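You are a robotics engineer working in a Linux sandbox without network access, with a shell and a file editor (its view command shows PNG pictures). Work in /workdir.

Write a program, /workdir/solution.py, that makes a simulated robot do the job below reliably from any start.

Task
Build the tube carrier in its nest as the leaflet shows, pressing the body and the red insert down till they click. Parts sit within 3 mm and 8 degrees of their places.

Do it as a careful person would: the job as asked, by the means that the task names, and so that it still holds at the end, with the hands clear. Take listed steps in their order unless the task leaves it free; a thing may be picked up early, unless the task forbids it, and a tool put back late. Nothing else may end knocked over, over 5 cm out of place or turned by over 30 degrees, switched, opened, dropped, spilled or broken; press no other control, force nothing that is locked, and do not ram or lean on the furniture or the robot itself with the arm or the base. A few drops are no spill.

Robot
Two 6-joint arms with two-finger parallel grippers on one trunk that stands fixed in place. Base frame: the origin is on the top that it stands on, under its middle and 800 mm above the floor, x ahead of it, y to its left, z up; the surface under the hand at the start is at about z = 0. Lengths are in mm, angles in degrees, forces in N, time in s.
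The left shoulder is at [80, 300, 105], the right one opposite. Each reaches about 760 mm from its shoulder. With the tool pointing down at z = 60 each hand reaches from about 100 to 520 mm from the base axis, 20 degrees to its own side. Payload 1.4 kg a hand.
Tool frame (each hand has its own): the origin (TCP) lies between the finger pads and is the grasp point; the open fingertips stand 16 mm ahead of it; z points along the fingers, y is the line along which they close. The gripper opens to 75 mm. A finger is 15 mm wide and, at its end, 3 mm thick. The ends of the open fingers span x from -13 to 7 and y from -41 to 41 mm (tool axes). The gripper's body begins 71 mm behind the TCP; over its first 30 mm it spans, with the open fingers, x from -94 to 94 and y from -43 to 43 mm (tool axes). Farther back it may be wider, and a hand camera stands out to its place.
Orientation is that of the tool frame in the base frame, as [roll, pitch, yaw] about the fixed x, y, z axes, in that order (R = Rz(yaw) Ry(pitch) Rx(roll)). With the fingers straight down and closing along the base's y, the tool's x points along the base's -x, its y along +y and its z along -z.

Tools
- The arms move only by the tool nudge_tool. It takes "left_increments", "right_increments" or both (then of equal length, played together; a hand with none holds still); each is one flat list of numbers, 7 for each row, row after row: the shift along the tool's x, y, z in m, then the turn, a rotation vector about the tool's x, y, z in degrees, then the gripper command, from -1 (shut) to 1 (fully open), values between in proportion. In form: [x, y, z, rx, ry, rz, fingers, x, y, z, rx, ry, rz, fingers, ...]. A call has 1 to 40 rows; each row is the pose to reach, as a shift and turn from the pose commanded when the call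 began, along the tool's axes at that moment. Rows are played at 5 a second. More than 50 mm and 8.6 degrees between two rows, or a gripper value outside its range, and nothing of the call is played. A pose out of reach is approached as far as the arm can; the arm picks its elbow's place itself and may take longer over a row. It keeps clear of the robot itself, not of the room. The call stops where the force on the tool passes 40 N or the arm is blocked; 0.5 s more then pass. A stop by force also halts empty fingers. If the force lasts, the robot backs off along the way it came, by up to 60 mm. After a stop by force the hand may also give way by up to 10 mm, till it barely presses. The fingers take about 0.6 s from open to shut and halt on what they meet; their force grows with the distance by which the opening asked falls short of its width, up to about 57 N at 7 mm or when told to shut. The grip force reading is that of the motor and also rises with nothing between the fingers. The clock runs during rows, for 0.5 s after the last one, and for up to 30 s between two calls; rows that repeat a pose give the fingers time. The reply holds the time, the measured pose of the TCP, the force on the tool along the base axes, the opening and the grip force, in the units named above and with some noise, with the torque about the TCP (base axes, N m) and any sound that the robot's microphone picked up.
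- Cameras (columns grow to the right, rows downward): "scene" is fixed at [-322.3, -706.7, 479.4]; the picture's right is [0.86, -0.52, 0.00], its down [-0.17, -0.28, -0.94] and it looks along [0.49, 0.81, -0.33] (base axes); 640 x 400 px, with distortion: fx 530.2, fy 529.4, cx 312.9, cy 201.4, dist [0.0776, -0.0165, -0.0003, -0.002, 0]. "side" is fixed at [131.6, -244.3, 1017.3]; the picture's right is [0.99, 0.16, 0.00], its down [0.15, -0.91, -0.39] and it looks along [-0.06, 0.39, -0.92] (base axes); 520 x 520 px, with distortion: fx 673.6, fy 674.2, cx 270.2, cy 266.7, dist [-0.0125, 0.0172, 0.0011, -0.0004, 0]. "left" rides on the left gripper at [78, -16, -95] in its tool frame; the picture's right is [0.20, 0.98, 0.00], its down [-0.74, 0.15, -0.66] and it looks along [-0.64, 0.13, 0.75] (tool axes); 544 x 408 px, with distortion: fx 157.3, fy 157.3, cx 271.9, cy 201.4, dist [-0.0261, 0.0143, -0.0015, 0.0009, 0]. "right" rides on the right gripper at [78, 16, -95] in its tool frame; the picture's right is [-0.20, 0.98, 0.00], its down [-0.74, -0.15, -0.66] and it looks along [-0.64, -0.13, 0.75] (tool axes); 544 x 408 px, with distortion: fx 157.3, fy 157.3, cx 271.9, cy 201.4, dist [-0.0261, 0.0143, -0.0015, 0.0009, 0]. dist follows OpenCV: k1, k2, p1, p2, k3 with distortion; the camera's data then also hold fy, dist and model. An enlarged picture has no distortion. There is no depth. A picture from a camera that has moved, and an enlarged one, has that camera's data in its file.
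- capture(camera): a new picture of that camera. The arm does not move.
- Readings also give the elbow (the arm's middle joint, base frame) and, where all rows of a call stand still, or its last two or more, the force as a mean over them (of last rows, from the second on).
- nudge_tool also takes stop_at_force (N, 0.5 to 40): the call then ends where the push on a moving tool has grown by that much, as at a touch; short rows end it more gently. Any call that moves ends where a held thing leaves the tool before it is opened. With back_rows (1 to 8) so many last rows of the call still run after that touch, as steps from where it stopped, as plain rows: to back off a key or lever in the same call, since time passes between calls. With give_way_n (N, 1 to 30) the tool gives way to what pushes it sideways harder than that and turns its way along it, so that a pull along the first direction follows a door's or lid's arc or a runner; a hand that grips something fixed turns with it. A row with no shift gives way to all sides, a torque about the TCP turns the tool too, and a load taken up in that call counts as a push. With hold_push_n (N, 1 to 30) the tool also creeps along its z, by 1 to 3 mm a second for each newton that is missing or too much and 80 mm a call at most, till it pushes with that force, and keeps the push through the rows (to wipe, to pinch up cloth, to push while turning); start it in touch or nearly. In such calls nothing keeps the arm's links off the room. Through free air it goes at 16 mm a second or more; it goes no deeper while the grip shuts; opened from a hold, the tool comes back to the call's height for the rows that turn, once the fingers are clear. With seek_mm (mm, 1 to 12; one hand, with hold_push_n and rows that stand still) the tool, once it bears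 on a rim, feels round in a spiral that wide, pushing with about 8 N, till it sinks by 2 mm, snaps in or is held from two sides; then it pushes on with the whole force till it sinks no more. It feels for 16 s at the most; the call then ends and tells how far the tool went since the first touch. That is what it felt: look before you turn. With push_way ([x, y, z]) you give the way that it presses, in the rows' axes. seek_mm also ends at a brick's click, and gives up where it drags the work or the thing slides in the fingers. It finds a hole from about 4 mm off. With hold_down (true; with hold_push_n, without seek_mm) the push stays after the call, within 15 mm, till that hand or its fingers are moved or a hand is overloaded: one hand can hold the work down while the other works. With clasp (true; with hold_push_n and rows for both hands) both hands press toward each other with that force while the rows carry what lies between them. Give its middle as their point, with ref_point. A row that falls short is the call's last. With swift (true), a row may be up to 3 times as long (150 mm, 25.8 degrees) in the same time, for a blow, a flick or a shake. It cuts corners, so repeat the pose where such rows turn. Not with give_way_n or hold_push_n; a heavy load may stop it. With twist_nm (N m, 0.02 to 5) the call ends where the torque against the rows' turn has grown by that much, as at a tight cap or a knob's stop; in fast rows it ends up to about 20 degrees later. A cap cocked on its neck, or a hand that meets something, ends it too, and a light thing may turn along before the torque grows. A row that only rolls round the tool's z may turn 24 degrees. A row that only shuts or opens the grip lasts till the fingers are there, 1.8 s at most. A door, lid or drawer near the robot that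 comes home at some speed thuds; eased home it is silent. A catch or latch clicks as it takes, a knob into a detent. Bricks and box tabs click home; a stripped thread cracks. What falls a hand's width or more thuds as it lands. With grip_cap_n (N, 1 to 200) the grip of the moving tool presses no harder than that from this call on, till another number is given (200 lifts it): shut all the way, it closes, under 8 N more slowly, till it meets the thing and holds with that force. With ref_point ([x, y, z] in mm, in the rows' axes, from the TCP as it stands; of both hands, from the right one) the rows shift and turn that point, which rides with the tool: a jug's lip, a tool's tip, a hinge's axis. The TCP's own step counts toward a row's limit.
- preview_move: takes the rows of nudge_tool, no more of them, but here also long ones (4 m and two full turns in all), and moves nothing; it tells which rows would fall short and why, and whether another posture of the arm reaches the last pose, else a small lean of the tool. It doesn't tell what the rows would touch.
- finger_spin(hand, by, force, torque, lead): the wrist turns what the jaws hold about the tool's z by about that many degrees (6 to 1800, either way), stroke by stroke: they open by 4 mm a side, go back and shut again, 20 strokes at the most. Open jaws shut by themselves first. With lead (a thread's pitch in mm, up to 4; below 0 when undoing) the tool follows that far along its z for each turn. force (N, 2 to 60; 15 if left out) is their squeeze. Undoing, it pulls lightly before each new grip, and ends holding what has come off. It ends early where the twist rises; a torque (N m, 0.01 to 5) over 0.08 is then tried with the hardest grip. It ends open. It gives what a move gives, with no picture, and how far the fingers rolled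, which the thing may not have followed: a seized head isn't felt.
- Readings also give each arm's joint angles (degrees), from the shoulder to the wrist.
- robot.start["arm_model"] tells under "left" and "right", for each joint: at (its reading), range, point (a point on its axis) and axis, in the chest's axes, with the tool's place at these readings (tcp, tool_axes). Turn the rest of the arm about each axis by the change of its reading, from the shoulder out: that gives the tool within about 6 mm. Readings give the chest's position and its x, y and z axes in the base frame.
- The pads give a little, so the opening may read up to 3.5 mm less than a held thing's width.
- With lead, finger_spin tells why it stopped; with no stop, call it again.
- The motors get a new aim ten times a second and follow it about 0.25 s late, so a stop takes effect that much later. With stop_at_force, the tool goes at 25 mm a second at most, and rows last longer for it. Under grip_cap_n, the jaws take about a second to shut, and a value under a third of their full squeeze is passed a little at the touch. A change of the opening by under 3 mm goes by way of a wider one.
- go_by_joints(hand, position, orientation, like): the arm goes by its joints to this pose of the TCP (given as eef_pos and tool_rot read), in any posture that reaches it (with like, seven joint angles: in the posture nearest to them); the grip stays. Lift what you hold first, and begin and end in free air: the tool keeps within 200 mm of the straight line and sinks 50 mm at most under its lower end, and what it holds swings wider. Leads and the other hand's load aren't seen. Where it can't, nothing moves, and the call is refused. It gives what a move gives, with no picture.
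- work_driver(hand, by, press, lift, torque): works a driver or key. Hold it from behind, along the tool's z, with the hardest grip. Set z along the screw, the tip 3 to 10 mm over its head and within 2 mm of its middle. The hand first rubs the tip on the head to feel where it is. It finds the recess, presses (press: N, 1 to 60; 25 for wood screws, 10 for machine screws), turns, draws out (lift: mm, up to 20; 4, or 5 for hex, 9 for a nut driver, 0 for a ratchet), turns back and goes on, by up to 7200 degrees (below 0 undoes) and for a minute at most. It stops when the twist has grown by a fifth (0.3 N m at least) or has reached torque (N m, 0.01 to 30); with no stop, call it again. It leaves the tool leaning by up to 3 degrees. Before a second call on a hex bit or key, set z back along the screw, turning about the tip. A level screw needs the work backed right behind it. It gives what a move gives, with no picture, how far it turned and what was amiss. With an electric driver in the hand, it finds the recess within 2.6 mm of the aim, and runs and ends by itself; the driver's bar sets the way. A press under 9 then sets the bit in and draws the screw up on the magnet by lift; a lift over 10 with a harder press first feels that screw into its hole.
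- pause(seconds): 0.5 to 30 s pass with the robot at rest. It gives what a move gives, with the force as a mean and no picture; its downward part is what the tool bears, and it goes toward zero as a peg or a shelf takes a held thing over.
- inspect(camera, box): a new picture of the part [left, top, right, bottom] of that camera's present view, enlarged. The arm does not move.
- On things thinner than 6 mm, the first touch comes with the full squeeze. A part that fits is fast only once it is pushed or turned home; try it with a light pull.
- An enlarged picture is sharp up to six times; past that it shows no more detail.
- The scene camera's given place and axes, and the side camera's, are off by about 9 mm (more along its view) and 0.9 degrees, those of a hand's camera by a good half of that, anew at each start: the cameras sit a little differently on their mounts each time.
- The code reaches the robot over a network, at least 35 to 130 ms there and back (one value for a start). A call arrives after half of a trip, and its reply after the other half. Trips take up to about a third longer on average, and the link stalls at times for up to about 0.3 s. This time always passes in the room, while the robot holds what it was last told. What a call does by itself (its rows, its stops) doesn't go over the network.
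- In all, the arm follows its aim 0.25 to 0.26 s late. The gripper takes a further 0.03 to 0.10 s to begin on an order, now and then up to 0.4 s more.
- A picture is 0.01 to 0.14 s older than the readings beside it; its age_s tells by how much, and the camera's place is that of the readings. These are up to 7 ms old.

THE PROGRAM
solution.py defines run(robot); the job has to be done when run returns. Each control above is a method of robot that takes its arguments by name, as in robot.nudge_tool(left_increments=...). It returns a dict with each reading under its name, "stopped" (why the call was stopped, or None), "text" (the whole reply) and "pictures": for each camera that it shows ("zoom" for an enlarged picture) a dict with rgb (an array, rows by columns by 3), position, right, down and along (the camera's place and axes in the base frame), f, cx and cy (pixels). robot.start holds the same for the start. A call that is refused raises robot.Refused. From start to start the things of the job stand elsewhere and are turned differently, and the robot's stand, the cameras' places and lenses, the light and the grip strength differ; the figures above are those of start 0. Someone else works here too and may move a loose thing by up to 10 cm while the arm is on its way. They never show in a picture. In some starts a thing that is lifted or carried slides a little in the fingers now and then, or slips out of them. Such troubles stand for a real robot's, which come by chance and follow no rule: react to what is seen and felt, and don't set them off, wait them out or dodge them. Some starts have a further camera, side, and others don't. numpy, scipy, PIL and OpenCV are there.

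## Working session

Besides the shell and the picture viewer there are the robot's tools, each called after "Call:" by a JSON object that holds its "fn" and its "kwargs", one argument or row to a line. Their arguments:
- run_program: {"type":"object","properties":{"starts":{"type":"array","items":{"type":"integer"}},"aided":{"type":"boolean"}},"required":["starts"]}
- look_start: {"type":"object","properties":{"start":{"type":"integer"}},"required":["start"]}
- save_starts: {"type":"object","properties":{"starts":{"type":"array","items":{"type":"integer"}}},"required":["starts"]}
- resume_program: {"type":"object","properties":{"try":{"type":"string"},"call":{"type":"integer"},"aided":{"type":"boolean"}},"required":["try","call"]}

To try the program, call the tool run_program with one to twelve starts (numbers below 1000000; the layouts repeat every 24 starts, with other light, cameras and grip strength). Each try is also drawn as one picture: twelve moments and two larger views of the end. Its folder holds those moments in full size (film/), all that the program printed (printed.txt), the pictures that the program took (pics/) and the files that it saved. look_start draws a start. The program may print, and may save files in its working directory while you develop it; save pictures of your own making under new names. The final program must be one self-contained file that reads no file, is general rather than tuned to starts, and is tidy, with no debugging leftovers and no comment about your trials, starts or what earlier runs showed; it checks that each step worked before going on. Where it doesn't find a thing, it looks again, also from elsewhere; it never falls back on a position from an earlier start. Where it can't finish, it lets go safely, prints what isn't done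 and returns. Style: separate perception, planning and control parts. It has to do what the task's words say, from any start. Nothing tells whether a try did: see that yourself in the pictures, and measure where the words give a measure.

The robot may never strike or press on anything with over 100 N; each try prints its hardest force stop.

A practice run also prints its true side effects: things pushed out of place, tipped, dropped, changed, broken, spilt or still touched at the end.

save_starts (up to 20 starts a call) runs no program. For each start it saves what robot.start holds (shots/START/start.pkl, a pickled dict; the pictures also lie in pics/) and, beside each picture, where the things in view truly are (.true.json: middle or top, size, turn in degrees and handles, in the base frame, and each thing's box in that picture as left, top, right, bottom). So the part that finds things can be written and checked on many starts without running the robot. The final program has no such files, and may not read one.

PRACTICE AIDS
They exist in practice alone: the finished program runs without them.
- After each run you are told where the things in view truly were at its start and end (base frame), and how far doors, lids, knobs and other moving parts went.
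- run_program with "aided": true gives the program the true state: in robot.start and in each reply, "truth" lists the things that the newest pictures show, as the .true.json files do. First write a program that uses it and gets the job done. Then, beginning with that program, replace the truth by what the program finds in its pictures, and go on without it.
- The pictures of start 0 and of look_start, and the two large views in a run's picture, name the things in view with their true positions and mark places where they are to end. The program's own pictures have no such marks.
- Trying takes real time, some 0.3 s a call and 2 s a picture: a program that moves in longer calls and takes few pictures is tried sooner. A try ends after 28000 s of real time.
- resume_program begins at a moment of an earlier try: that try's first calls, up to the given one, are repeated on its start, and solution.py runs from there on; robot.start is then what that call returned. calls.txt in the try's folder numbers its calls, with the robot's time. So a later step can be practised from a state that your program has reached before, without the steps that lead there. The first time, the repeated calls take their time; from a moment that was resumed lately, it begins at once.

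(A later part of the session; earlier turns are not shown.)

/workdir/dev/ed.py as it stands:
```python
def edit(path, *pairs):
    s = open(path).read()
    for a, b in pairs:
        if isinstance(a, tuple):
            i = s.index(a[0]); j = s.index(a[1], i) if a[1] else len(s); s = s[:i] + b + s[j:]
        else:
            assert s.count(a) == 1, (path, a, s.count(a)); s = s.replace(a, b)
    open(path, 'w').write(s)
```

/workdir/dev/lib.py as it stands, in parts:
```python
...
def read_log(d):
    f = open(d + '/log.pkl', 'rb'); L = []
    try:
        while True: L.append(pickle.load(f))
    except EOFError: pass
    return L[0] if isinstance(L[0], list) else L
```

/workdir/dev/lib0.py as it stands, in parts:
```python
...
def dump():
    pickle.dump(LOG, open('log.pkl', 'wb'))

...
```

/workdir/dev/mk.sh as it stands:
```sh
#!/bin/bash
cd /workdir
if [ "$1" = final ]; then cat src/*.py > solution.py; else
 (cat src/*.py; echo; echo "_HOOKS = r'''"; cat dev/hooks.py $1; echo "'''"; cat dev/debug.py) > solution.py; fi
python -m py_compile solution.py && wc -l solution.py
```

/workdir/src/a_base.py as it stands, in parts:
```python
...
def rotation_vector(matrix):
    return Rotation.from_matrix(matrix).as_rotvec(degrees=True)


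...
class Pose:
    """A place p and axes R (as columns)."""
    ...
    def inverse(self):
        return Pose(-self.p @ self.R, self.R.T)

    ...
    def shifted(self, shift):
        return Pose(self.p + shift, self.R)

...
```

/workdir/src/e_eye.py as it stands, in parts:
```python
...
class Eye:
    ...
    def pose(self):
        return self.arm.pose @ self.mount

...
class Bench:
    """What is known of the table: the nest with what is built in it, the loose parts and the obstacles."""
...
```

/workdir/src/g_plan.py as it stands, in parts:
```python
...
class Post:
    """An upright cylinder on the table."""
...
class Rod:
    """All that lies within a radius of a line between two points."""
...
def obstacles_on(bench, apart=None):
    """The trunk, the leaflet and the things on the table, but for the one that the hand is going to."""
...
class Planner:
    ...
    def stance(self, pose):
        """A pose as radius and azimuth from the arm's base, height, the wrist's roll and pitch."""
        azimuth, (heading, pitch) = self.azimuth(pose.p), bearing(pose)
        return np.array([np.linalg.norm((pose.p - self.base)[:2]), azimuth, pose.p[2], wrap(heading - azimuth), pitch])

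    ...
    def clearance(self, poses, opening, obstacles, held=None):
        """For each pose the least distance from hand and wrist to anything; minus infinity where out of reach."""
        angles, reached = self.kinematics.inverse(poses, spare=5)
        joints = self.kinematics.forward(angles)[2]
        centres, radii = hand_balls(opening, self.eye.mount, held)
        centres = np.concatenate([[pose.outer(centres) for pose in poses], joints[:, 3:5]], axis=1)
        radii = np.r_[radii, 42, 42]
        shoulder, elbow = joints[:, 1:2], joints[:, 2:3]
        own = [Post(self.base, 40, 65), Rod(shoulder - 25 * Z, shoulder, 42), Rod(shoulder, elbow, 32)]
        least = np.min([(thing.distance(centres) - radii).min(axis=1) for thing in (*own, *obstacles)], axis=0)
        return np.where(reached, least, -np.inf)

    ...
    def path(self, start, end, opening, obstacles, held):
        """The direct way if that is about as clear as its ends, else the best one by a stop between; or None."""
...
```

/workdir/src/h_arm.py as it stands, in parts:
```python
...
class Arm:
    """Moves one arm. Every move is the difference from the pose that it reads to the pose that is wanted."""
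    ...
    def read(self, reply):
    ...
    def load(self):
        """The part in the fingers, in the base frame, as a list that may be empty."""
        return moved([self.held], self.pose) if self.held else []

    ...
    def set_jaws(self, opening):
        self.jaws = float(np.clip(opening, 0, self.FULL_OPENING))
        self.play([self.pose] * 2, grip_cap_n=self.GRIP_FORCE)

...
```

```bash
cd /workdir; grep -n -A12 preview dev/e4.py | head -50; cat > dev/e8.py <<'EOF'
def _exp(robot):
    arm = Arm(robot, 'left'); out = []
    def preview(poses):
        steps = [arm.pose.inverse() @ p for p in poses]
        rows = [(*s.p / 1000, *rotation_vector(s.R), 0.0) for s in steps]
        try: return robot.robot.preview_move(left_increments=np.ravel(rows).tolist())
        except robot.Refused as e: return {'text': 'refused %s' % e}
    def test(x, y, roll, pitch):
        st = arm.planner.stance(Pose((x, y, 105))); st[3:] = roll, pitch
        top = arm.planner.pose(st); mid = arm.planner.pose((200, st[1], 125, roll, 0))
        r = preview([mid, top, top.shifted(-85 * Z)])
        out.append((x, y, roll, pitch, r['text'])); return r
    print(test(55, 176, 40, 0))
    for x in range(-60, 181, 20):
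        for y in range(60, 281, 20): test(x, y, 0, 0)
    for pitch in (-40, -30, -20, -10, 10, 20, 30):
        for roll in (-120, -80, -40, 0, 40, 80, 120): test(55, 176, roll, pitch)
    pickle.dump(out, open('prev.pkl', 'wb'))
run = _exp
EOF
dev/mk.sh dev/e8.py
```

```text
20:            t = robot.preview_move(left_increments=row([200, 150, 110], mid, 0.3) + row([200, 150, 110], down(h), 0.3) + row([*p, 90], down(h), 0.3) + row([*p, z], down(h), 0.3))['text']
21-            import re
22-            m = re.findall(r'row (\d+): ([^;]*); short by ([\d.]+)', t)
23-            out.append(f'{dh}:' + ('OK' if 'every row' in t else ','.join(f"r{a}{b.split()[-1]}{float(c):.0f}" for a, b, c in m)))
24-            if dh in (0, -90) and 'every' not in t and p[0] in (146,53): print(t)
25-        print(p, round(head(p)), ' '.join(out))
1685 solution.py
```

Call:
{"fn": "run_program", "kwargs": {
  "starts": [13],
  "aided": true
}}

```text
start 13: the program ran to its end; ended at 23 s after 206 calls; force stops 0; side effects: none; picture: runs/020_start13/film.png
truly, at the start (base frame, mm): ribbed carrier foot middle [221.0, 174.0, 9.0], turned 178.0 degrees; brass ballast ring middle [50.0, 174.0, 6.0], turned -54.0 degrees; blue chip capsule middle [0.0, 138.0, 6.0], turned 61.0 degrees; numbered carrier body middle [290.0, 19.0, 15.0], turned -60.0 degrees; red funnel insert middle [104.0, 75.0, 14.0], turned -82.0 degrees; carrier leaflet middle [387.0, 344.0, 133.0], turned -94.0 degrees; red plug middle [377.0, -327.0, 7.0], turned -90.0 degrees; red plug middle [377.0, -263.0, 7.0], turned -90.0 degrees; blue plug middle [377.0, -393.0, 7.0], turned -90.0 degrees; green plug middle [377.0, -197.0, 7.0], turned -90.0 degrees; red lead middle [250.0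, -295.0, 3.0]; green plug middle [377.0, -133.0, 7.0], turned -90.0 degrees; green lead middle [250.0, -165.0, 3.0]
truly, at the end (base frame, mm): ribbed carrier foot middle [221.0, 174.0, 9.0], turned 178.0 degrees; brass ballast ring middle [50.0, 174.0, 6.0], turned -54.0 degrees; blue chip capsule middle [0.0, 138.0, 6.0], turned 61.0 degrees; numbered carrier body middle [290.0, 19.0, 15.0], turned -60.0 degrees; red funnel insert middle [104.0, 75.0, 14.0], turned -82.0 degrees; carrier leaflet middle [387.0, 344.0, 133.0], turned -94.0 degrees; red plug middle [377.0, -327.0, 7.0], turned -90.0 degrees; red plug middle [377.0, -263.0, 7.0], turned -90.0 degrees; blue plug middle [377.0, -393.0, 7.0], turned -90.0 degrees; green plug middle [377.0, -197.0, 7.0], turned -90.0 degrees; red lead middle [250.0, -295.0, 3.0]; green plug middle [377.0, -133.0, 7.0], turned -90.0 degrees; green lead middle [250.0, -165.0, 3.0]
{'stopped': None, 'text': "left hand would fall short: row 3 (row 3: the arm would meet the robot's body; short by 56.0 mm and 0.0 degrees; no clear posture reaches the last pose from here)", 'left hand would fall short': "row 3 (row 3: the arm would meet the robot's body; short by 56.0 mm and 0.0 degrees; no clear posture reaches the last pose from here)", 'truth': [{'name': 'ribbed carrier foot', 'centre': [221.0, 174.0, 9.0], 'size': [37.0, 37.0, 17.0], 'yaw': 178.0, 'tilt': 0, 'foot_top_z': [0.0, 17.0]}, {'name': 'brass ballast ring', 'centre': [50.0, 174.0, 6.0], 'size': [24.0, 24.0, 12.0], 'yaw': -54.0, 'tilt': 0, 'foot_top_z': [0.0, 12.0]}, {'name': 'blue chip capsule', 'centre': [0.0, 138.0, 6.0], 'size': [12.0, 12.0, 12.0], 'yaw': 61.0, 'tilt': 0, 'foot_top_z': [0.0, 12.0]}, {'name': 'numbered carrier body', 'centre': [290.0, 19.0, 15.0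], 'size': [33.0, 33.0, 29.0], 'yaw': -60.0, 'tilt': 0, 'foot_top_z': [0.0, 29.0]}, {'name': 'red funnel insert', 'centre': [104.0, 75.0, 14.0], 'size': [27.0, 27.0, 28.0], 'yaw': -82.0, 'tilt': 0, 'foot_top_z': [0.0, 28.0]}, {'name': 'carrier leaflet', 'centre': [387.0, 344.0, 133.0], 'size': [420.0, 193.0, 265.0], 'yaw': -94.0, 'tilt': 0, 'foot_top_z': [0.0, 265.0]}, {'name': 'red plug', 'centre': [377.0, -327.0, 7.0], 'size': [14.0, 14.0, 52.0], 'yaw': -90.0, 'tilt': 90, 'foot_top_z': [0.0, 14.0]}, {'name': 'red plug', 'centre': [377.0, -263.0, 7.0], 'size': [14.0, 14.0, 52.0], 'yaw': -90.0, 'tilt': 90, 'foot_top_z': [0.0, 14.0]}, {'name': 'blue plug', 'centre': [377.0, -393.0, 7.0], 'size': [14.0, 14.0, 52.0], 'yaw': -90.0, 'tilt': 90, 'foot_top_z': [0.0, 14.0]}, {'name': 'green plug', 'centre': [377.0, -197.0, 7.0], 'size': [14.0, 14.0, 52.0], 'yaw': -90.0, 'tilt': 90, 'foot_top_z': [0.0, 14.0]}, {'name': 'red lead', 'centre': [250.0, -295.0, 3.0], 'corners': [[167.0, -316.0, 2.0], [353.0, -327.0, 7.0], [353.0, -263.0, 7.0], [170.0, -270.0, 2.0]], 'top_z': 7.0}, {'name': 'green plug', 'centre': [377.0, -133.0, 7.0], 'size': [14.0, 14.0, 52.0], 'yaw': -90.0, 'tilt': 90, 'foot_top_z': [0.0, 14.0]}, {'name': 'green lead', 'centre': [250.0, -165.0, 3.0], 'corners': [[170.0, -189.0, 2.0], [353.0, -197.0, 7.0], [353.0, -133.0, 7.0], [169.0, -146.0, 2.0]], 'top_z': 7.0}], 'pictures': {}}

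END calls 0 pics 0 t 0 real 91 cpu 2 mem 87
```

```bash
cd /workdir; cat > dev/an28.py <<'EOF'
import pickle,re,sys
out=pickle.load(open('/workdir/runs/%s/prev.pkl'%sys.argv[1],'rb'))[1:]
def code(t):
    if 'every row' in t: return '.'
    m=re.findall(r'row (\d+): ([^;]*); short by ([\d.]+)',t)
    if not m: return '?'
    a,b,c=m[0]; return '%s%s%.0f'%({'1':'A','2':'B','3':''}[a], 'b' if 'body' in b else b.split()[-1][0], float(c))
G={(x,y):code(t) for x,y,r,p,t in out[:13*12]}
print('    '+''.join('%6d'%y for y in range(60,281,20)))
for x in range(-60,181,20): print('%4d'%x+''.join('%6s'%G[x,y] for y in range(60,281,20)))
H={(r,p):code(t) for x,y,r,p,t in out[13*12:]}
for p in (-40, -30, -20, -10, 10, 20, 30): print('%4d'%p+''.join('%6s'%H[r,p] for r in (-120, -80, -40, 0, 40, 80, 120)))
print(set(b for *_,t in out for a,b,c in re.findall(r'row (\d+): ([^;]*); short by ([\d.]+)',t)))
EOF
python dev/an28.py 020_start13
```

```text
        60    80   100   120   140   160   180   200   220   240   260   280
 -60  Ab38 Ab177 Ab187 Ab238 Ab253 Ab265 Ab277 Ab288 Ab296 Ab302 Ab306 Ab305
 -40  Ab36  Ab37  Ab38 Ab180 Ab226 Ab248 Ab264 Ab277 Ab289 Ab299 Ab306 Ab306
 -20  Ab21  Ab28  Ab33  Ab37  Ab38 Ab183 Ab238 Ab260 Ab277 Ab292 Ab302 Ab306
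   0  Bb53   Ab5  Ab12  Ab21  Ab31  Ab36  Ab38 Ab187 Ab253 Ab277 Ab296 Ab306
  20   Ab7   Ab5   Ab4   Ab4   b70   Ab9  Ab21  Ab33  Ab38 Ab238 Ab277 Ab302
  40   Ab8   Ab9   Ab9   Ab9   Ab9   Ab9   Ab7   Ab4  Bb14  Ab21  Ab38 Ab277
  60   Bb6   Bb5   b81   b22   b12   b46   b65   b85  Bb18  Bb36  Bb54  Bb73
  80   b42   b32   b25     .    b8   b45   b64   b83  Bb16  Bb33  Bb50  Bb65
 100     .     .     .     .     .   b41   b60   b78  Bb11  Bb26  Bb39  Bb50
 120     .     .     .     .     .   b30   b53   b68   b85  Bb13  Bb26  Bb33
 140     .     .     .     .     .    b8   b44   b59   b72   b85   Bb9  Bb16
 160     .     .     .     .     .     .   b23   b47   b58   b68   b77   b84
 180     .     .     .     .     .     .     .   b22   b42   b52   b60   b64
 -40 As156   b56  Bb61  Bb73  Bs20   b56  Bb21
 -30 As156   b57  Bb57   Bs6   b57   b57  Bb17
 -20 As156   b56  Bb50     .   b57   b57  Bb12
 -10 As156   b56   b55   b36   b56   b57   Bb6
  10 As156   b57   b56   b81   b57   b61   b76
  20 As156   b65   b56  Bb12   b57   b65  Bs26
  30 As156   b68   b61  Bb25   b56   b66  Bs45
{'joint 6 at its end (1 is at the shoulder)', "the arm would meet the robot's body", 'joint 4 at its end (1 is at the shoulder)', 'joint 4, 6 at its end (1 is at the shoulder)'}
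```

```bash
cd /workdir; cat > dev/e8.py <<'EOF'
def _exp(robot):
    arm = Arm(robot, 'left'); out = []
    def preview(poses):
        steps = [arm.pose.inverse() @ p for p in poses]
        rows = [(*s.p / 1000, *rotation_vector(s.R), 0.07) for s in steps]
        try: return robot.robot.preview_move(left_increments=np.ravel(rows).tolist())
        except robot.Refused as e: return {'text': 'refused %s' % e}
    def test(d, az, roll, pitch):
        P = arm.planner.pose
        r = preview([P((230, az / 2, 130, roll / 2, 0)), P((230, az, 130, roll, pitch)), P((230, az, 20, roll, pitch)), P((60, az, 20, roll, pitch))])
        out.append((d, az, roll, pitch, r['text']))
    for az in (-85, -30):
      for pitch in (-40, -30, -20, -10, 0, 15):
        for roll in (-100, -60, -40, -20, -10, 0, 10, 20, 40, 60, 100): test(0, az, roll, pitch)
    pickle.dump(out, open('prev.pkl', 'wb'))
run = _exp
EOF
dev/mk.sh dev/e8.py; python - <<'EOF'
import pickle
out=pickle.load(open('/workdir/runs/020_start13/prev.pkl','rb'))[1:]
for o in out[13*12:][14:28]: print(o[2:4], o[4][:230])
EOF
```

```text
1682 solution.py
(-120, -20) left hand would fall short: row 1, 2, 3 (row 1: joint 4 at its end (1 is at the shoulder); short by 156.0 mm and 62.0 degrees; no clear posture reaches the last pose from here)
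(-80, -20) left hand would fall short: row 3 (row 3: the arm would meet the robot's body; short by 56.0 mm and 0.0 degrees; no clear posture reaches the last pose from here)
(-40, -20) left hand would fall short: row 2, 3 (row 2: the arm would meet the robot's body; short by 50.0 mm and 14.0 degrees; no clear posture reaches the last pose from here; it does with the tool turned by [2.0, -29.0, -7.0] degrees abou
(0, -20) every row is in reach
(40, -20) left hand would fall short: row 3 (row 3: the arm would meet the robot's body; short by 57.0 mm and 0.0 degrees; no clear posture reaches the last pose from here; it does with the tool turned by [5.0, 29.0, 7.0] degrees about the 
(80, -20) left hand would fall short: row 3 (row 3: the arm would meet the robot's body; short by 57.0 mm and 0.0 degrees; no clear posture reaches the last pose from here)
(120, -20) left hand would fall short: row 2, 3 (row 2: the arm would meet the robot's body; short by 12.0 mm and 3.0 degrees; no clear posture reaches the last pose from here)
(-120, -10) left hand would fall short: row 1, 2, 3 (row 1: joint 4 at its end (1 is at the shoulder); short by 156.0 mm and 62.0 degrees; no clear posture reaches the last pose from here)
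(-80, -10) left hand would fall short: row 3 (row 3: the arm would meet the robot's body; short by 56.0 mm and 0.0 degrees; no clear posture reaches the last pose from here)
(-40, -10) left hand would fall short: row 3 (row 3: the arm would meet the robot's body; short by 55.0 mm and 0.0 degrees; no clear posture reaches the last pose from here)
(0, -10) left hand would fall short: row 3 (row 3: the arm would meet the robot's body; short by 36.0 mm and 0.0 degrees; no clear posture reaches the last pose from here; it does with the tool turned by [22.0, 20.0, 4.0] degrees about the
(40, -10) left hand would fall short: row 3 (row 3: the arm would meet the robot's body; short by 56.0 mm and 0.0 degrees; no clear posture reaches the last pose from here)
(80, -10) left hand would fall short: row 3 (row 3: the arm would meet the robot's body; short by 57.0 mm and 0.0 degrees; no clear posture reaches the last pose from here)
(120, -10) left hand would fall short: row 2, 3 (row 2: the arm would meet the robot's body; short by 6.0 mm and 1.0 degrees; no clear posture reaches the last pose from here)
```

Call:
{"fn": "run_program", "kwargs": {
  "starts": [13]
}}

```text
start 13: the program ran to its end; ended at 15 s after 132 calls; force stops 0; side effects: none; picture: runs/021_start13/film.png
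truly, at the start (base frame, mm): ribbed carrier foot middle [221.0, 174.0, 9.0], turned 178.0 degrees; brass ballast ring middle [50.0, 174.0, 6.0], turned -54.0 degrees; blue chip capsule middle [0.0, 138.0, 6.0], turned 61.0 degrees; numbered carrier body middle [290.0, 19.0, 15.0], turned -60.0 degrees; red funnel insert middle [104.0, 75.0, 14.0], turned -82.0 degrees; carrier leaflet middle [387.0, 344.0, 133.0], turned -94.0 degrees; red plug middle [377.0, -327.0, 7.0], turned -90.0 degrees; red plug middle [377.0, -263.0, 7.0], turned -90.0 degrees; blue plug middle [377.0, -393.0, 7.0], turned -90.0 degrees; green plug middle [377.0, -197.0, 7.0], turned -90.0 degrees; red lead middle [250.0, -295.0, 3.0]; green plug middle [377.0, -133.0, 7.0], turned -90.0 degrees; green lead middle [250.0, -165.0, 3.0]
truly, at the end (base frame, mm): ribbed carrier foot middle [221.0, 174.0, 9.0], turned 178.0 degrees; brass ballast ring middle [50.0, 174.0, 6.0], turned -54.0 degrees; blue chip capsule middle [0.0, 138.0, 6.0], turned 61.0 degrees; numbered carrier body middle [290.0, 19.0, 15.0], turned -60.0 degrees; red funnel insert middle [104.0, 75.0, 14.0], turned -82.0 degrees; carrier leaflet middle [387.0, 344.0, 133.0], turned -94.0 degrees; red plug middle [377.0, -327.0, 7.0], turned -90.0 degrees; red plug middle [377.0, -263.0, 7.0], turned -90.0 degrees; blue plug middle [377.0, -393.0, 7.0], turned -90.0 degrees; green plug middle [377.0, -197.0, 7.0], turned -90.0 degrees; red lead middle [250.0, -295.0, 3.0]; green plug middle [377.0, -133.0, 7.0], turned -90.0 degrees; green lead middle [250.0, -165.0, 3.0]

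END calls 0 pics 0 t 0 real 58 cpu 2 mem 87
```

```bash
cd /workdir; cat > dev/an29.py <<'EOF'
import pickle,re,sys
out=pickle.load(open('/workdir/runs/%s/prev.pkl'%sys.argv[1],'rb'))
def code(t):
    if 'every row' in t: return '.'
    m=re.findall(r'row (\d+): ([^;]*); short by ([\d.]+)',t)
    if not m: return '?'
    a,b,c=m[0]; return '%s%s%.0f'%({'1':'A','2':'B','3':'C','4':''}[a], '' if 'body' in b else 'j', float(c)+60*(a=='4'))
G={o[1:4]:code(o[4]) for o in out}
rolls=sorted({o[2] for o in out})
for az in sorted({o[1] for o in out}):
    print('az%4d'%az+''.join('%6d'%r for r in rolls))
    for p in sorted({o[3] for o in out}): print('%6d'%p+''.join('%6s'%G[az,r,p] for r in rolls))
EOF
python dev/an29.py 021_start13
```

```text
az -85  -100   -60   -40   -20   -10     0    10    20    40    60   100
   -40  Bj69  Bj71  Bj91 Bj102 Bj104 Bj106 Bj107 Bj106 Bj101  Bj88   173
   -30  Bj71  Bj34  Bj65  Bj80  Bj83  Bj84  Bj84  Bj84  Bj76  Bj49   172
   -20  Bj71    B8   B22  Bj36  Bj43  Bj44  Bj45  Bj40  Bj20   147   172
   -10  Bj71   C92    B9  C107   C62   C49   C23   C14   130   150   171
     0  Bj72   C29   C73   C93   C50   C37   C17    C9   133   157   C12
    15  Bj73   170   156   C43   C28   C17    C6   149   146   168    B5
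az -30  -100   -60   -40   -20   -10     0    10    20    40    60   100
   -40   156  Bj27  Bj35  Bj38  Bj39  Bj38  Bj38  Bj37  Bj36  Bj29   121
   -30   156  Bj14  Bj25  Bj30  Bj30  Bj31  Bj31  Bj30  Bj27  Bj15   127
   -20   157   117   Bj7  Bj15  Bj16  Bj17  Bj17  Bj16   Bj7    90   130
   -10   154   117   134   146   148   144   128   108    79   107   133
     0   141   118   137   163   166   163   147   124    93   118   134
    15   134   129   149   192   195   195   179   150   112   131   134
```

```bash
cd /workdir; cat > dev/e8.py <<'EOF'
def _exp(robot):
    arm = Arm(robot, 'left'); out = []
    def preview(poses):
        steps = [arm.pose.inverse() @ p for p in poses]
        rows = [(*s.p / 1000, *rotation_vector(s.R), 0.07) for s in steps]
        try: return robot.robot.preview_move(left_increments=np.ravel(rows).tolist())
        except robot.Refused as e: return {'text': 'refused %s' % e}
    def test(d, az, roll, pitch):
        P = arm.planner.pose
        r = preview([P((190, az / 2, 125, roll / 2, 0)), P((170, az, 125, roll, 0)), P((d, az, 100, roll, pitch)), P((d, az, 20, roll, pitch))])
        out.append((d, az, roll, pitch, r['text']))
    for az in (-108, -92, -76, -60, -30):
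      for d in (112, 128, 144, 160):
       for pitch in (-20, 0):
        for roll in (-90, -60, -30, 0, 20, 40, 70, 100): test(d, az, roll, pitch)
    pickle.dump(out, open('prev.pkl', 'wb'))
run = _exp
EOF
dev/mk.sh dev/e8.py
```

```text
1683 solution.py
```

Call:
{"fn": "run_program", "kwargs": {
  "starts": [13]
}}

```text
start 13: the program ran to its end; ended at 36 s after 320 calls; force stops 0; side effects: none; picture: runs/022_start13/film.png
truly, at the start (base frame, mm): ribbed carrier foot middle [221.0, 174.0, 9.0], turned 178.0 degrees; brass ballast ring middle [50.0, 174.0, 6.0], turned -54.0 degrees; blue chip capsule middle [0.0, 138.0, 6.0], turned 61.0 degrees; numbered carrier body middle [290.0, 19.0, 15.0], turned -60.0 degrees; red funnel insert middle [104.0, 75.0, 14.0], turned -82.0 degrees; carrier leaflet middle [387.0, 344.0, 133.0], turned -94.0 degrees; red plug middle [377.0, -327.0, 7.0], turned -90.0 degrees; red plug middle [377.0, -263.0, 7.0], turned -90.0 degrees; blue plug middle [377.0, -393.0, 7.0], turned -90.0 degrees; green plug middle [377.0, -197.0, 7.0], turned -90.0 degrees; red lead middle [250.0, -295.0, 3.0]; green plug middle [377.0, -133.0, 7.0], turned -90.0 degrees; green lead middle [250.0, -165.0, 3.0]
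truly, at the end (base frame, mm): ribbed carrier foot middle [221.0, 174.0, 9.0], turned 178.0 degrees; brass ballast ring middle [50.0, 174.0, 6.0], turned -54.0 degrees; blue chip capsule middle [0.0, 138.0, 6.0], turned 61.0 degrees; numbered carrier body middle [290.0, 19.0, 15.0], turned -60.0 degrees; red funnel insert middle [104.0, 75.0, 14.0], turned -82.0 degrees; carrier leaflet middle [387.0, 344.0, 133.0], turned -94.0 degrees; red plug middle [377.0, -327.0, 7.0], turned -90.0 degrees; red plug middle [377.0, -263.0, 7.0], turned -90.0 degrees; blue plug middle [377.0, -393.0, 7.0], turned -90.0 degrees; green plug middle [377.0, -197.0, 7.0], turned -90.0 degrees; red lead middle [250.0, -295.0, 3.0]; green plug middle [377.0, -133.0, 7.0], turned -90.0 degrees; green lead middle [250.0, -165.0, 3.0]

END calls 0 pics 0 t 0 real 127 cpu 2 mem 87
```

```bash
cd /workdir; cat > dev/an30.py <<'EOF'
exec(open('/workdir/dev/lib.py').read())
import re
out=pickle.load(open('/workdir/runs/022_start13/prev.pkl','rb'))
st=read_log('/workdir/runs/022_start13')[0][2]
class R: start=st
arm=Arm(R,'left'); P=arm.planner; obs=obstacles_on(Bench())
def code(t):
    if 'every row' in t: return '.',20
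    m=re.findall(r'row (\d+): ([^;]*); short by ([\d.]+)',t)
    a,b,c=m[0]
    if a=='4' and 'body' in b: return '%.0f'%(20+float(c)),20+float(c)
    return {'1':'A','2':'B','3':'C','4':''}[a]+('' if 'body' in b else 'j'),None
G={o[:4]:code(o[4]) for o in out}
rolls=sorted({o[2] for o in out})
for az in sorted({o[1] for o in out}):
  for p in (-20,0):
    print('az%4d p%3d'%(az,p)+''.join('%10d'%r for r in rolls))
    for d in sorted({o[0] for o in out}):
        row=''
        for r in rolls:
            c,z=G[d,az,r,p]
            cl=P.clearance([P.pose((d,az,zz,r,p)) for zz in ([z] if z and c!='.' else (20,40,60,100))],40,obs).min()
            row+='%5s/%-4.0f'%(c,cl)
        print('%11d'%d+row)
EOF
python dev/an30.py
```

```text
az-108 p-20       -90       -60       -30         0        20        40        70       100
        112   Bj/7      75/23     49/0       B/-inf   76/19     76/29     76/19      C/4   
        128   Bj/22     72/39      C/9       B/-17    97/12     76/22     76/34     76/22  
        144   Bj/37      ./41      C/2       B/-32     C/-25    71/6      76/49     71/36  
        160   Bj/53      ./41      C/-11     B/-47     C/-38    77/-3      ./22     58/49  
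az-108 p  0       -90       -60       -30         0        20        40        70       100
        112   Bj/3      85/16     85/1       B/-38    75/13     75/24     99/19      C/1   
        128   Bj/19     74/28     73/6       B/-28    74/22     75/39     75/25     75/23  
        144   Bj/35      ./34     54/10      B/-15     ./9      45/24     75/41     75/38  
        160   Bj/48      ./38      ./6       B/-1     49/15      ./6      31/29     46/48  
az -92 p-20       -90       -60       -30         0        20        40        70       100
        112   Bj/7      76/23    102/-inf   41/1      75/21     76/29     77/19      C/4   
        128   Bj/22     76/26      C/-12     ./2      70/30     76/44     77/34     77/23  
        144   Bj/37      C/10      C/-27    33/-0     33/3      70/48     77/49     77/37  
        160   Bj/41      C/-6      C/-42    69/-1     61/10      ./28      ./51     61/49  
az -92 p  0       -90       -60       -30         0        20        40        70       100
        112   Bj/3      86/16     85/1      91/-3     75/13     75/24     98/19      C/1   
        128   Bj/19     75/28     71/5      77/1       ./-2     76/39     76/26     76/23  
        144   Bj/35     75/44     54/10     63/7       ./9       ./38     76/41     76/38  
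        160   Bj/42      ./11      ./6      31/3       ./11      ./30     41/51     55/48  
az -76 p-20       -90       -60       -30         0        20        40        70       100
        112   98/21     76/23     76/6      72/6       ./-inf   74/29     77/19      C/4   
        128   76/28     76/22     75/16      ./12      ./26      ./43     77/34     77/23  
        144   76/38     84/16      ./7       ./24      ./38      ./56     74/49     77/37  
        160   46/21     75/7       ./-3      ./30      ./50      ./70      ./62     36/49  
az -76 p  0       -90       -60       -30         0        20        40        70       100
        112  100/20     84/16     85/1      92/-3     35/-4     75/24     98/19      C/1   
        128   75/25     75/28     75/7      79/2       ./-2      ./28     76/26     76/23  
        144   75/40     75/44     54/10     62/7       ./9       ./38     75/41     76/38  
        160   40/41     26/35      ./6      31/3       ./21      ./50      ./51     38/48  
az -60 p-20       -90       -60       -30         0        20        40        70       100
        112  100/22     76/23     76/6      72/6       ./-inf    ./27     74/19      C/4   
        128   76/28     76/39     74/16      ./12      ./26      ./43      ./31     78/23  
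        144   65/39     41/46      ./23      ./24      ./38      ./56      ./46     36/34  
        160    ./31      ./35      ./36      ./36      ./50      ./70      ./62      ./49  
az -60 p  0       -90       -60       -30         0        20        40        70       100
        112   97/19     84/16     85/1      93/-2     36/-3      ./19     98/19      C/1   
        128   75/25     75/28     75/7      79/2       ./-2      ./28      ./19     76/23  
        144   59/36     45/39     56/11     64/7       ./9       ./38      ./35     46/32  
        160    ./51      ./46      ./6      33/4       ./21      ./50      ./51      ./48  
az -30 p-20       -90       -60       -30         0        20        40        70       100
        112  100/22     35/20     50/0      44/1       ./-inf    ./27     75/19      C/4   
        128   49/22      ./28      ./9       ./12      ./26      ./43      ./31     70/21  
        144    ./37      ./41      ./23      ./24      ./38      ./56      ./46      ./34  
        160    ./53      ./55      ./36      ./36      ./50      ./70      ./62      ./49  
az -30 p  0       -90       -60       -30         0        20        40        70       100
        112  100/20     88/17     85/1      92/-3     35/-4      ./19     99/19      C/1   
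        128   58/20      ./23     74/6      79/2       ./-2      ./28      ./19     66/20  
        144    ./35      ./34     56/11     62/7       ./9       ./38      ./35      ./32  
        160    ./51      ./46      ./6      32/3       ./21      ./50      ./51      ./48  
```

```bash
cd /workdir; cat > dev/e8.py <<'EOF'
def _exp(robot):
    arm = Arm(robot, 'left'); out = []
    def preview(poses):
        steps = [arm.pose.inverse() @ p for p in poses]
        rows = [(*s.p / 1000, *rotation_vector(s.R), 2 * arm.jaws / 75 - 1) for s in steps]
        try: return robot.robot.preview_move(left_increments=np.ravel(rows).tolist())
        except robot.Refused as e: return {'text': 'refused %s' % e}
    def test(d, az, roll, pitch):
        P = arm.planner.pose
        r = preview([P((190, az / 2, 125, roll / 2, 0)), P((165, az, 110, 35, 0)), P((165, az, 20, 35, 0)), P((150, az, 20, roll, pitch)), P((60, az, 20, roll, pitch))])
        out.append((arm.jaws, az, roll, pitch, r['text']))
    for jaws in (0, 33, 40, 75):
      arm.set_jaws(jaws)
      for az in (-100, -92, -84, -76, -68, -60, -45, -30, 0):
        for roll, pitch in ((40, 0), (20, 0), (10, -10), (0, -20), (20, -20), (10, -28)): test(0, az, roll, pitch)
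    pickle.dump(out, open('prev.pkl', 'wb'))
run = _exp
EOF
dev/mk.sh dev/e8.py; cat > dev/an31.py <<'EOF'
import pickle,re,sys
out=pickle.load(open('/workdir/runs/%s/prev.pkl'%sys.argv[1],'rb'))
def code(t):
    if 'every row' in t: return '.'
    m=re.findall(r'row (\d+): ([^;]*); short by ([\d.]+)',t)
    if not m: return '?'
    a,b,c=m[0]; return '%s%s%.0f'%({'1':'A','2':'B','3':'C','4':'D','5':''}[a], '' if 'body' in b else 'j', float(c)+60*(a=='5'))
G={o[:4]:code(o[4]) for o in out}
for j in (0,33,40,75):
    azs=sorted({o[1] for o in out})
    print('jaws %3d  '%j+''.join('%6d'%a for a in azs))
    for r,p in ((40, 0), (20, 0), (10, -10), (0, -20), (20, -20), (10, -28)): print('r%3d p%3d '%(r,p)+''.join('%6s'%G[j,a,r,p] for a in azs))
EOF
```

```text
1683 solution.py
```

Call:
{"fn": "run_program", "kwargs": {
  "starts": [13]
}}

```text
start 13: the program ran to its end; ended at 32 s after 220 calls; force stops 0; side effects: none; picture: runs/023_start13/film.png
truly, at the start (base frame, mm): ribbed carrier foot middle [221.0, 174.0, 9.0], turned 178.0 degrees; brass ballast ring middle [50.0, 174.0, 6.0], turned -54.0 degrees; blue chip capsule middle [0.0, 138.0, 6.0], turned 61.0 degrees; numbered carrier body middle [290.0, 19.0, 15.0], turned -60.0 degrees; red funnel insert middle [104.0, 75.0, 14.0], turned -82.0 degrees; carrier leaflet middle [387.0, 344.0, 133.0], turned -94.0 degrees; red plug middle [377.0, -327.0, 7.0], turned -90.0 degrees; red plug middle [377.0, -263.0, 7.0], turned -90.0 degrees; blue plug middle [377.0, -393.0, 7.0], turned -90.0 degrees; green plug middle [377.0, -197.0, 7.0], turned -90.0 degrees; red lead middle [250.0, -295.0, 3.0]; green plug middle [377.0, -133.0, 7.0], turned -90.0 degrees; green lead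 middle [250.0, -165.0, 3.0]
truly, at the end (base frame, mm): ribbed carrier foot middle [221.0, 174.0, 9.0], turned 178.0 degrees; brass ballast ring middle [50.0, 174.0, 6.0], turned -54.0 degrees; blue chip capsule middle [0.0, 138.0, 6.0], turned 61.0 degrees; numbered carrier body middle [290.0, 19.0, 15.0], turned -60.0 degrees; red funnel insert middle [104.0, 75.0, 14.0], turned -82.0 degrees; carrier leaflet middle [387.0, 344.0, 133.0], turned -94.0 degrees; red plug middle [377.0, -327.0, 7.0], turned -90.0 degrees; red plug middle [377.0, -263.0, 7.0], turned -90.0 degrees; blue plug middle [377.0, -393.0, 7.0], turned -90.0 degrees; green plug middle [377.0, -197.0, 7.0], turned -90.0 degrees; red lead middle [250.0, -295.0, 3.0]; green plug middle [377.0, -133.0, 7.0], turned -90.0 degrees; green lead middle [250.0, -165.0, 3.0]

END calls 4 pics 0 t 25 real 90 cpu 2 mem 87
```

```bash
cd /workdir; python dev/an31.py 023_start13
```

```text
jaws   0    -100   -92   -84   -76   -68   -60   -45   -30     0
r 40 p  0    131   130   128   122   112   101    89    89    89
r 20 p  0    126   126   125   125   125   125   125   125   125
r 10 p-10     D2   127   127   127   129   129   129   129   129
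r  0 p-20     D7    D2   123   123   123   125   125   125   125
r 20 p-20     D2   121   119   114   107    96    95    95    95
r 10 p-28     D8    D2   115   112   106    98    99    99   100
jaws  33    -100   -92   -84   -76   -68   -60   -45   -30     0
r 40 p  0    141   139   132   123   111    96    92    92    92
r 20 p  0    131   128   125   125   125   125   125   125   125
r 10 p-10     D2   127   127   127   129   129   129   129   129
r  0 p-20     D7    D6   123   123   125   125   125   125   125
r 20 p-20     D6   122   118   111   106    99    95    95    95
r 10 p-28     D9    D5   112   111   107   102    99    99   100
jaws  40    -100   -92   -84   -76   -68   -60   -45   -30     0
r 40 p  0    142   139   132   123   109    96    94    94    93
r 20 p  0    131   128   125   125   125   125   125   125   125
r 10 p-10     D2   127   127   127   129   129   129   129   129
r  0 p-20     D7    D6   123   123   125   125   125   125   125
r 20 p-20     D6   122   118   109   106    99    95    95    95
r 10 p-28     D9    D6   109   109   106   102    99    99   100
jaws  75    -100   -92   -84   -76   -68   -60   -45   -30     0
r 40 p  0    C21   140   132   116    94    94    94    94    93
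r 20 p  0    C21   125   125   125   125   125   125   125   125
r 10 p-10    C21   127   127   127   129   129   129   129   129
r  0 p-20    C21    D7    D4   123   125   125   125   125   125
r 20 p-20    C21    D6   103    98    99    95    95    95    95
r 10 p-28    C21    D9    96   101   102   101    99    99   100
```

```bash
cd /workdir; python - <<'EOF'
import sys; sys.path.insert(0,'dev')
from ed import edit
edit('src/g_plan.py', ("""        own = [Post(self.base, 40, 65), Rod(shoulder - 25 * Z, shoulder, 42), Rod(shoulder, elbow, 32)]
""", """        own = [*(Post(self.base + (-10, y, 0), 58, 60) for y in (-65, 0, 65)),
               Rod(shoulder - 25 * Z, shoulder, 42), Rod(shoulder, elbow, 32)]
"""))
EOF
sed -i 's/.min()\n/&/; s/,40,obs)/,75,obs)/' dev/an30.py; python dev/an30.py; sed -n 1030,1050p runs/019_start15/trace.txt | grep -v truth | cut -c1-330
```

```text
az-108 p-20       -90       -60       -30         0        20        40        70       100
        112   Bj/-52    75/-2     49/-17     B/-inf   76/-1     76/-1     76/-1      C/-48 
        128   Bj/-38    72/-5      C/-8      B/-17    97/12     76/-1     76/-1     76/-1  
        144   Bj/-24     ./-15     C/-7      B/-32     C/-25    71/-4     76/-1     71/-6  
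        160   Bj/-13     ./-0      C/-16     B/-47     C/-38    77/-5      ./-10    58/-8  
az-108 p  0       -90       -60       -30         0        20        40        70       100
        112   Bj/-51    85/4      85/1       B/-38    75/-1     75/-1     99/4       C/-49 
        128   Bj/-38    74/-2     73/-3      B/-28    74/-2     75/-1     75/-1     75/-1  
        144   Bj/-26     ./-15    54/9       B/-15     ./6      45/-9     75/-1     75/-1  
        160   Bj/-14     ./-4      ./2       B/-1     49/15      ./2      31/-10    46/-9  
az -92 p-20       -90       -60       -30         0        20        40        70       100
        112   Bj/-53    76/-1    102/-inf   41/-12    75/-2     76/-1     77/0       C/-51 
        128   Bj/-39    76/-1      C/-20     ./1      70/-3     76/-1     77/0      77/0   
        144   Bj/-27     C/-21     C/-27    33/-0     33/-9     70/-3     77/0      77/0   
        160   Bj/-15     C/-19     C/-42    69/-1     61/-7      ./9       ./-5     61/-6  
az -92 p  0       -90       -60       -30         0        20        40        70       100
        112   Bj/-51    86/5      85/1      91/-3     75/-1     75/-1     98/4       C/-51 
        128   Bj/-38    75/-1     71/-5     77/1       ./-2     76/0      76/0      76/0   
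        144   Bj/-26    75/-1     54/-1     63/7       ./9       ./0      76/0      76/0   
        160   Bj/-15     ./-10     ./6      31/3       ./-0      ./13     41/-5     55/-6  
az -76 p-20       -90       -60       -30         0        20        40        70       100
        112   98/5      76/-1     76/-1     72/-5      ./-inf   74/-1     77/0       C/-44 
        128   76/-1     76/-1     75/-2      ./-1      ./12      ./-0     77/0      77/0   
        144   76/-1     84/7       ./-5      ./14      ./24      ./10     74/-1     77/0   
        160   46/-6     75/3       ./-3      ./12      ./36      ./22      ./5      36/-3  
az -76 p  0       -90       -60       -30         0        20        40        70       100
        112  100/4      84/4      85/1      92/-3     35/-4     75/-1     98/4       C/-43 
        128   75/-1     75/-1     75/-1     79/2       ./-2      ./4      76/0      76/0   
        144   75/-1     75/-1     54/-2     62/7       ./9       ./15     75/-1     76/0   
        160   40/-6     26/-7      ./6      31/3       ./21      ./27      ./0      38/-3  
az -60 p-20       -90       -60       -30         0        20        40        70       100
        112  100/6      76/-1     76/-1     72/-3      ./-inf    ./10     74/-1      C/-26 
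        128   76/-1     76/-1     74/-2      ./7       ./20      ./18      ./-2     78/1   
        144   65/-2     41/-3      ./5       ./23      ./36      ./28      ./9      36/-2  
        160    ./-8      ./5       ./21      ./36      ./50      ./40      ./21      ./6   
az -60 p  0       -90       -60       -30         0        20        40        70       100
        112   97/3      84/4      85/1      93/-2     36/-3      ./14     98/4       C/-26 
        128   75/-1     75/-1     75/-1     79/2       ./-2      ./23      ./-0     76/0   
        144   59/-3     45/-2     56/7      64/7       ./9       ./33      ./8      46/-1  
        160    ./-5      ./2       ./6      33/4       ./21      ./40      ./17      ./2   
az -30 p-20       -90       -60       -30         0        20        40        70       100
        112  100/6      35/-2     50/0      44/1       ./-inf    ./18     75/4       C/-13 
        128   49/-2      ./6       ./9       ./12      ./26      ./34      ./17     70/4   
        144    ./-1      ./18      ./23      ./24      ./38      ./49      ./32      ./17  
        160    ./13      ./33      ./36      ./36      ./50      ./65      ./47      ./32  
az -30 p  0       -90       -60       -30         0        20        40        70       100
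        112  100/4      88/5      85/1      92/-3     35/-4      ./19     99/4       C/-17 
        128   58/3       ./7      74/6      79/2       ./-2      ./28      ./4      66/4   
        144    ./6       ./17     56/11     62/7       ./9       ./38      ./20      ./15  
        160    ./18      ./30      ./6      32/3       ./21      ./46      ./35      ./30  
  #441 look nest p[213.8 158.2 -85.4] lean[-3.4  2.1] sup 0.42 | foot [1.3 0.1 0. ] 0.41 | body [ 1.5  0.2 17. ] 0.55 || held insert p[ 0.4 -0.1 38.8] lean[-0.9 -0.3] sup 0.66 at [ -4.7  -8.5 151.9] lean [1.6 0.4]
   #442 t560 l n5 d[-3.3 11.3 85.6] g0  -> p[243.6 144.5  37.3] F[ 3.3 -1.2  9.2] op25.9 {'heard': 'pop'}
   #443 t562 l n3 d[48.2 10.3  6.6] g0  -> p[239.4 148.2  38. ] F[ 8.2 -0.4 11.6] op25.8 
   #444 t563 l n3 d[50.8  9.2  0.4] g0  -> p[223.  159.8  43.9] F[17.1  0.5  9. ] op25.8 
   #445 t564 l n3 d[43.8  2.8  7.9] g0  -> p[221.7 161.1  45.2] F[15.5  1.7 10.4] op25.8 {'left hand out of reach, approached as far as the arm can': "row 1 (row 1: the arm would meet the robot's body; short by 8.0 mm and 0.0 degrees)"}
  #446 look nest p[215.  164.2 -76.3] lean[-3.1  2. ] sup 0.18 | foot [ 1.5 -0.3  0. ] 0.17 | body [ 1.7 -0.1 17. ] 0.23 || held insert p[ 0.5 -0.1 40.4] lean[-0.8  0.1] sup 0.11 at [ 32.7 -14.   86. ] lean [-27.6   9.5]
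  #447 look nest p[212.6 165.3 -51.4] lean[-3.8  3.1] sup 0.26 | foot [ 0.8 -0.2  0. ] 0.23 | body [ 0.9 -0.1 17. ] 0.36 || held insert p[ 0.5 -0.1 40.3] lean[-0.7  0.5] sup 0.17 at [ 34.5 -15.4  60.4] lean [-26.9   9. ]
#447 !! put_in: the nest is not as expected
== recover  #447 t564
   #448 t565 l n1 d[-18.1   4.7  -0.5] g0  -> p[225.8 160.8  43.4] F[ 8.2  0.3 15.4] op25.8 
   #449 t567 l n1 d[-14.8   1.   -9.2] g0  -> p[241.9 151.8  51.5] F[1.5 0.  1.3] op25.8 {'stopped': 'stopped in row 1 (left hand): the arm was blocked (hand on something outside); the commanded pose is now the measured one'}
   #450 t568 l n3 d[-28.   -6.7 -45.1] g0  -> p[230.2 159.4  94.9] F[-0.2 -0.4 -0.4] op25.8 
```

```bash
cd /workdir; cat > dev/an32.py <<'EOF'
import re,glob,numpy as np,sys
rows=[]
for f in sorted(glob.glob('/workdir/runs/%s_*/trace.txt'%sys.argv[1])):
    for l in open(f):
        m=re.match(r'\s+#(\d+) look nest p\[([^\]]*)\] lean\[([^\]]*)\] sup ([\d.]+)(.*)',l)
        if m:
            rest=m[5].split('||')[0]
            sups=[float(m[4])]+[float(x) for x in re.findall(r'\] ([\d.]+)',rest)]
            rows.append((np.mean(sups),f.split('/')[-2],m[1],float(m[2].split()[2]),sups,re.findall(r'held (\w+)',l)))
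rows.sort()
print(len(rows)); print('z pct',np.percentile([r[3] for r in rows if r[0]>.6],[0,1,50,99,100]))
for r in rows[:int(sys.argv[2])]: print('%.2f'%r[0],*r[1:])
EOF
python dev/an32.py '01[79]' 45
```

```text
505
z pct [ 4.     6.182 10.2   12.938 15.3  ]
0.19 019_start15 446 -76.3 [0.18, 0.17, 0.23] ['insert']
0.26 019_start15 417 -47.2 [0.28, 0.27, 0.22] []
0.28 019_start15 447 -51.4 [0.26, 0.23, 0.36] ['insert']
0.28 019_start15 407 -23.4 [0.25, 0.28, 0.32] ['insert']
0.29 019_start15 464 -85.2 [0.32, 0.3, 0.25] []
0.29 019_start15 455 -46.5 [0.23, 0.33, 0.32] ['insert']
0.33 019_start15 408 -11.9 [0.25, 0.35, 0.38] ['insert']
0.33 019_start15 404 -15.0 [0.3, 0.34, 0.35] ['insert']
0.36 019_start15 374 -13.8 [0.4, 0.36, 0.32] []
0.39 019_start15 440 -58.8 [0.33, 0.38, 0.46] ['insert']
0.40 019_start15 452 -90.2 [0.35, 0.26, 0.58] ['insert']
0.41 019_start15 453 -120.3 [0.44, 0.4, 0.39] ['insert']
0.41 019_start15 301 10.4 [0.84, 0.47, 0.33, 0.0] ['body']
0.42 019_start15 456 -111.9 [0.57, 0.4, 0.28] ['insert']
0.42 017_start9 194 9.9 [0.89, 0.8, 0.0, 0.0] ['body']
0.42 019_start12 180 8.3 [0.87, 0.83, 0.0, 0.0] ['body']
0.43 019_start15 405 -24.3 [0.39, 0.5, 0.39] ['insert']
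0.43 019_start12 182 8.4 [0.89, 0.84, 0.0, 0.0] ['body']
0.44 017_start5 186 9.3 [0.91, 0.84, 0.0, 0.0] ['body']
0.44 017_start11 206 10.9 [0.95, 0.83, 0.0, 0.0] ['body']
0.45 019_start16 179 9.0 [0.96, 0.84, 0.0, 0.0] ['body']
0.45 017_start4 214 9.4 [0.93, 0.87, 0.0, 0.0] ['body']
0.46 019_start15 441 -85.4 [0.42, 0.41, 0.55] ['insert']
0.46 017_start7 249 9.5 [0.93, 0.91, 0.0, 0.0] ['body']
0.47 017_start1 233 12.5 [0.42, 0.75, 0.7, 0.0] ['body']
0.52 019_start12 178 8.7 [0.88, 0.62, 0.58, 0.0] ['body']
0.52 017_start1 229 12.2 [0.88, 0.82, 0.39, 0.0] ['body']
0.52 019_start15 111 15.7 [0.45, 0.44, 0.68] []
0.53 017_start8 213 11.3 [0.88, 0.75, 0.48, 0.0] ['body']
0.54 017_start1 231 12.4 [0.88, 0.81, 0.46, 0.0] ['body']
0.54 017_start2 210 9.9 [0.9, 0.78, 0.49, 0.0] ['body']
0.54 017_start2 217 9.7 [0.89, 0.75, 0.53, 0.0] ['body']
0.54 017_start8 215 11.1 [0.87, 0.73, 0.57, 0.0] ['body']
0.54 017_start9 189 10.2 [0.89, 0.83, 0.45, 0.0] ['body']
0.55 019_start15 302 10.4 [0.89, 0.79, 0.51, 0.0] ['body']
0.55 017_start9 192 10.2 [0.89, 0.83, 0.48, 0.0] ['body']
0.56 017_start8 204 11.7 [0.86, 0.82, 0.58, 0.0] ['body']
0.58 019_start15 381 11.2 [0.54, 0.71, 0.48] []
0.58 017_start1 225 12.3 [0.88, 0.83, 0.61, 0.0] ['body']
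0.59 017_start11 200 11.2 [0.9, 0.86, 0.61, 0.0] ['body']
0.59 017_start8 211 11.3 [0.88, 0.73, 0.77, 0.0] ['body']
0.60 017_start8 207 11.4 [0.86, 0.79, 0.74, 0.0] ['body']
0.60 017_start11 204 10.9 [0.92, 0.84, 0.65, 0.0] ['body']
0.60 017_start2 206 10.3 [0.89, 0.84, 0.68, 0.0] ['body']
0.61 017_start9 104 12.2 [0.49, 0.59, 0.74] []
```

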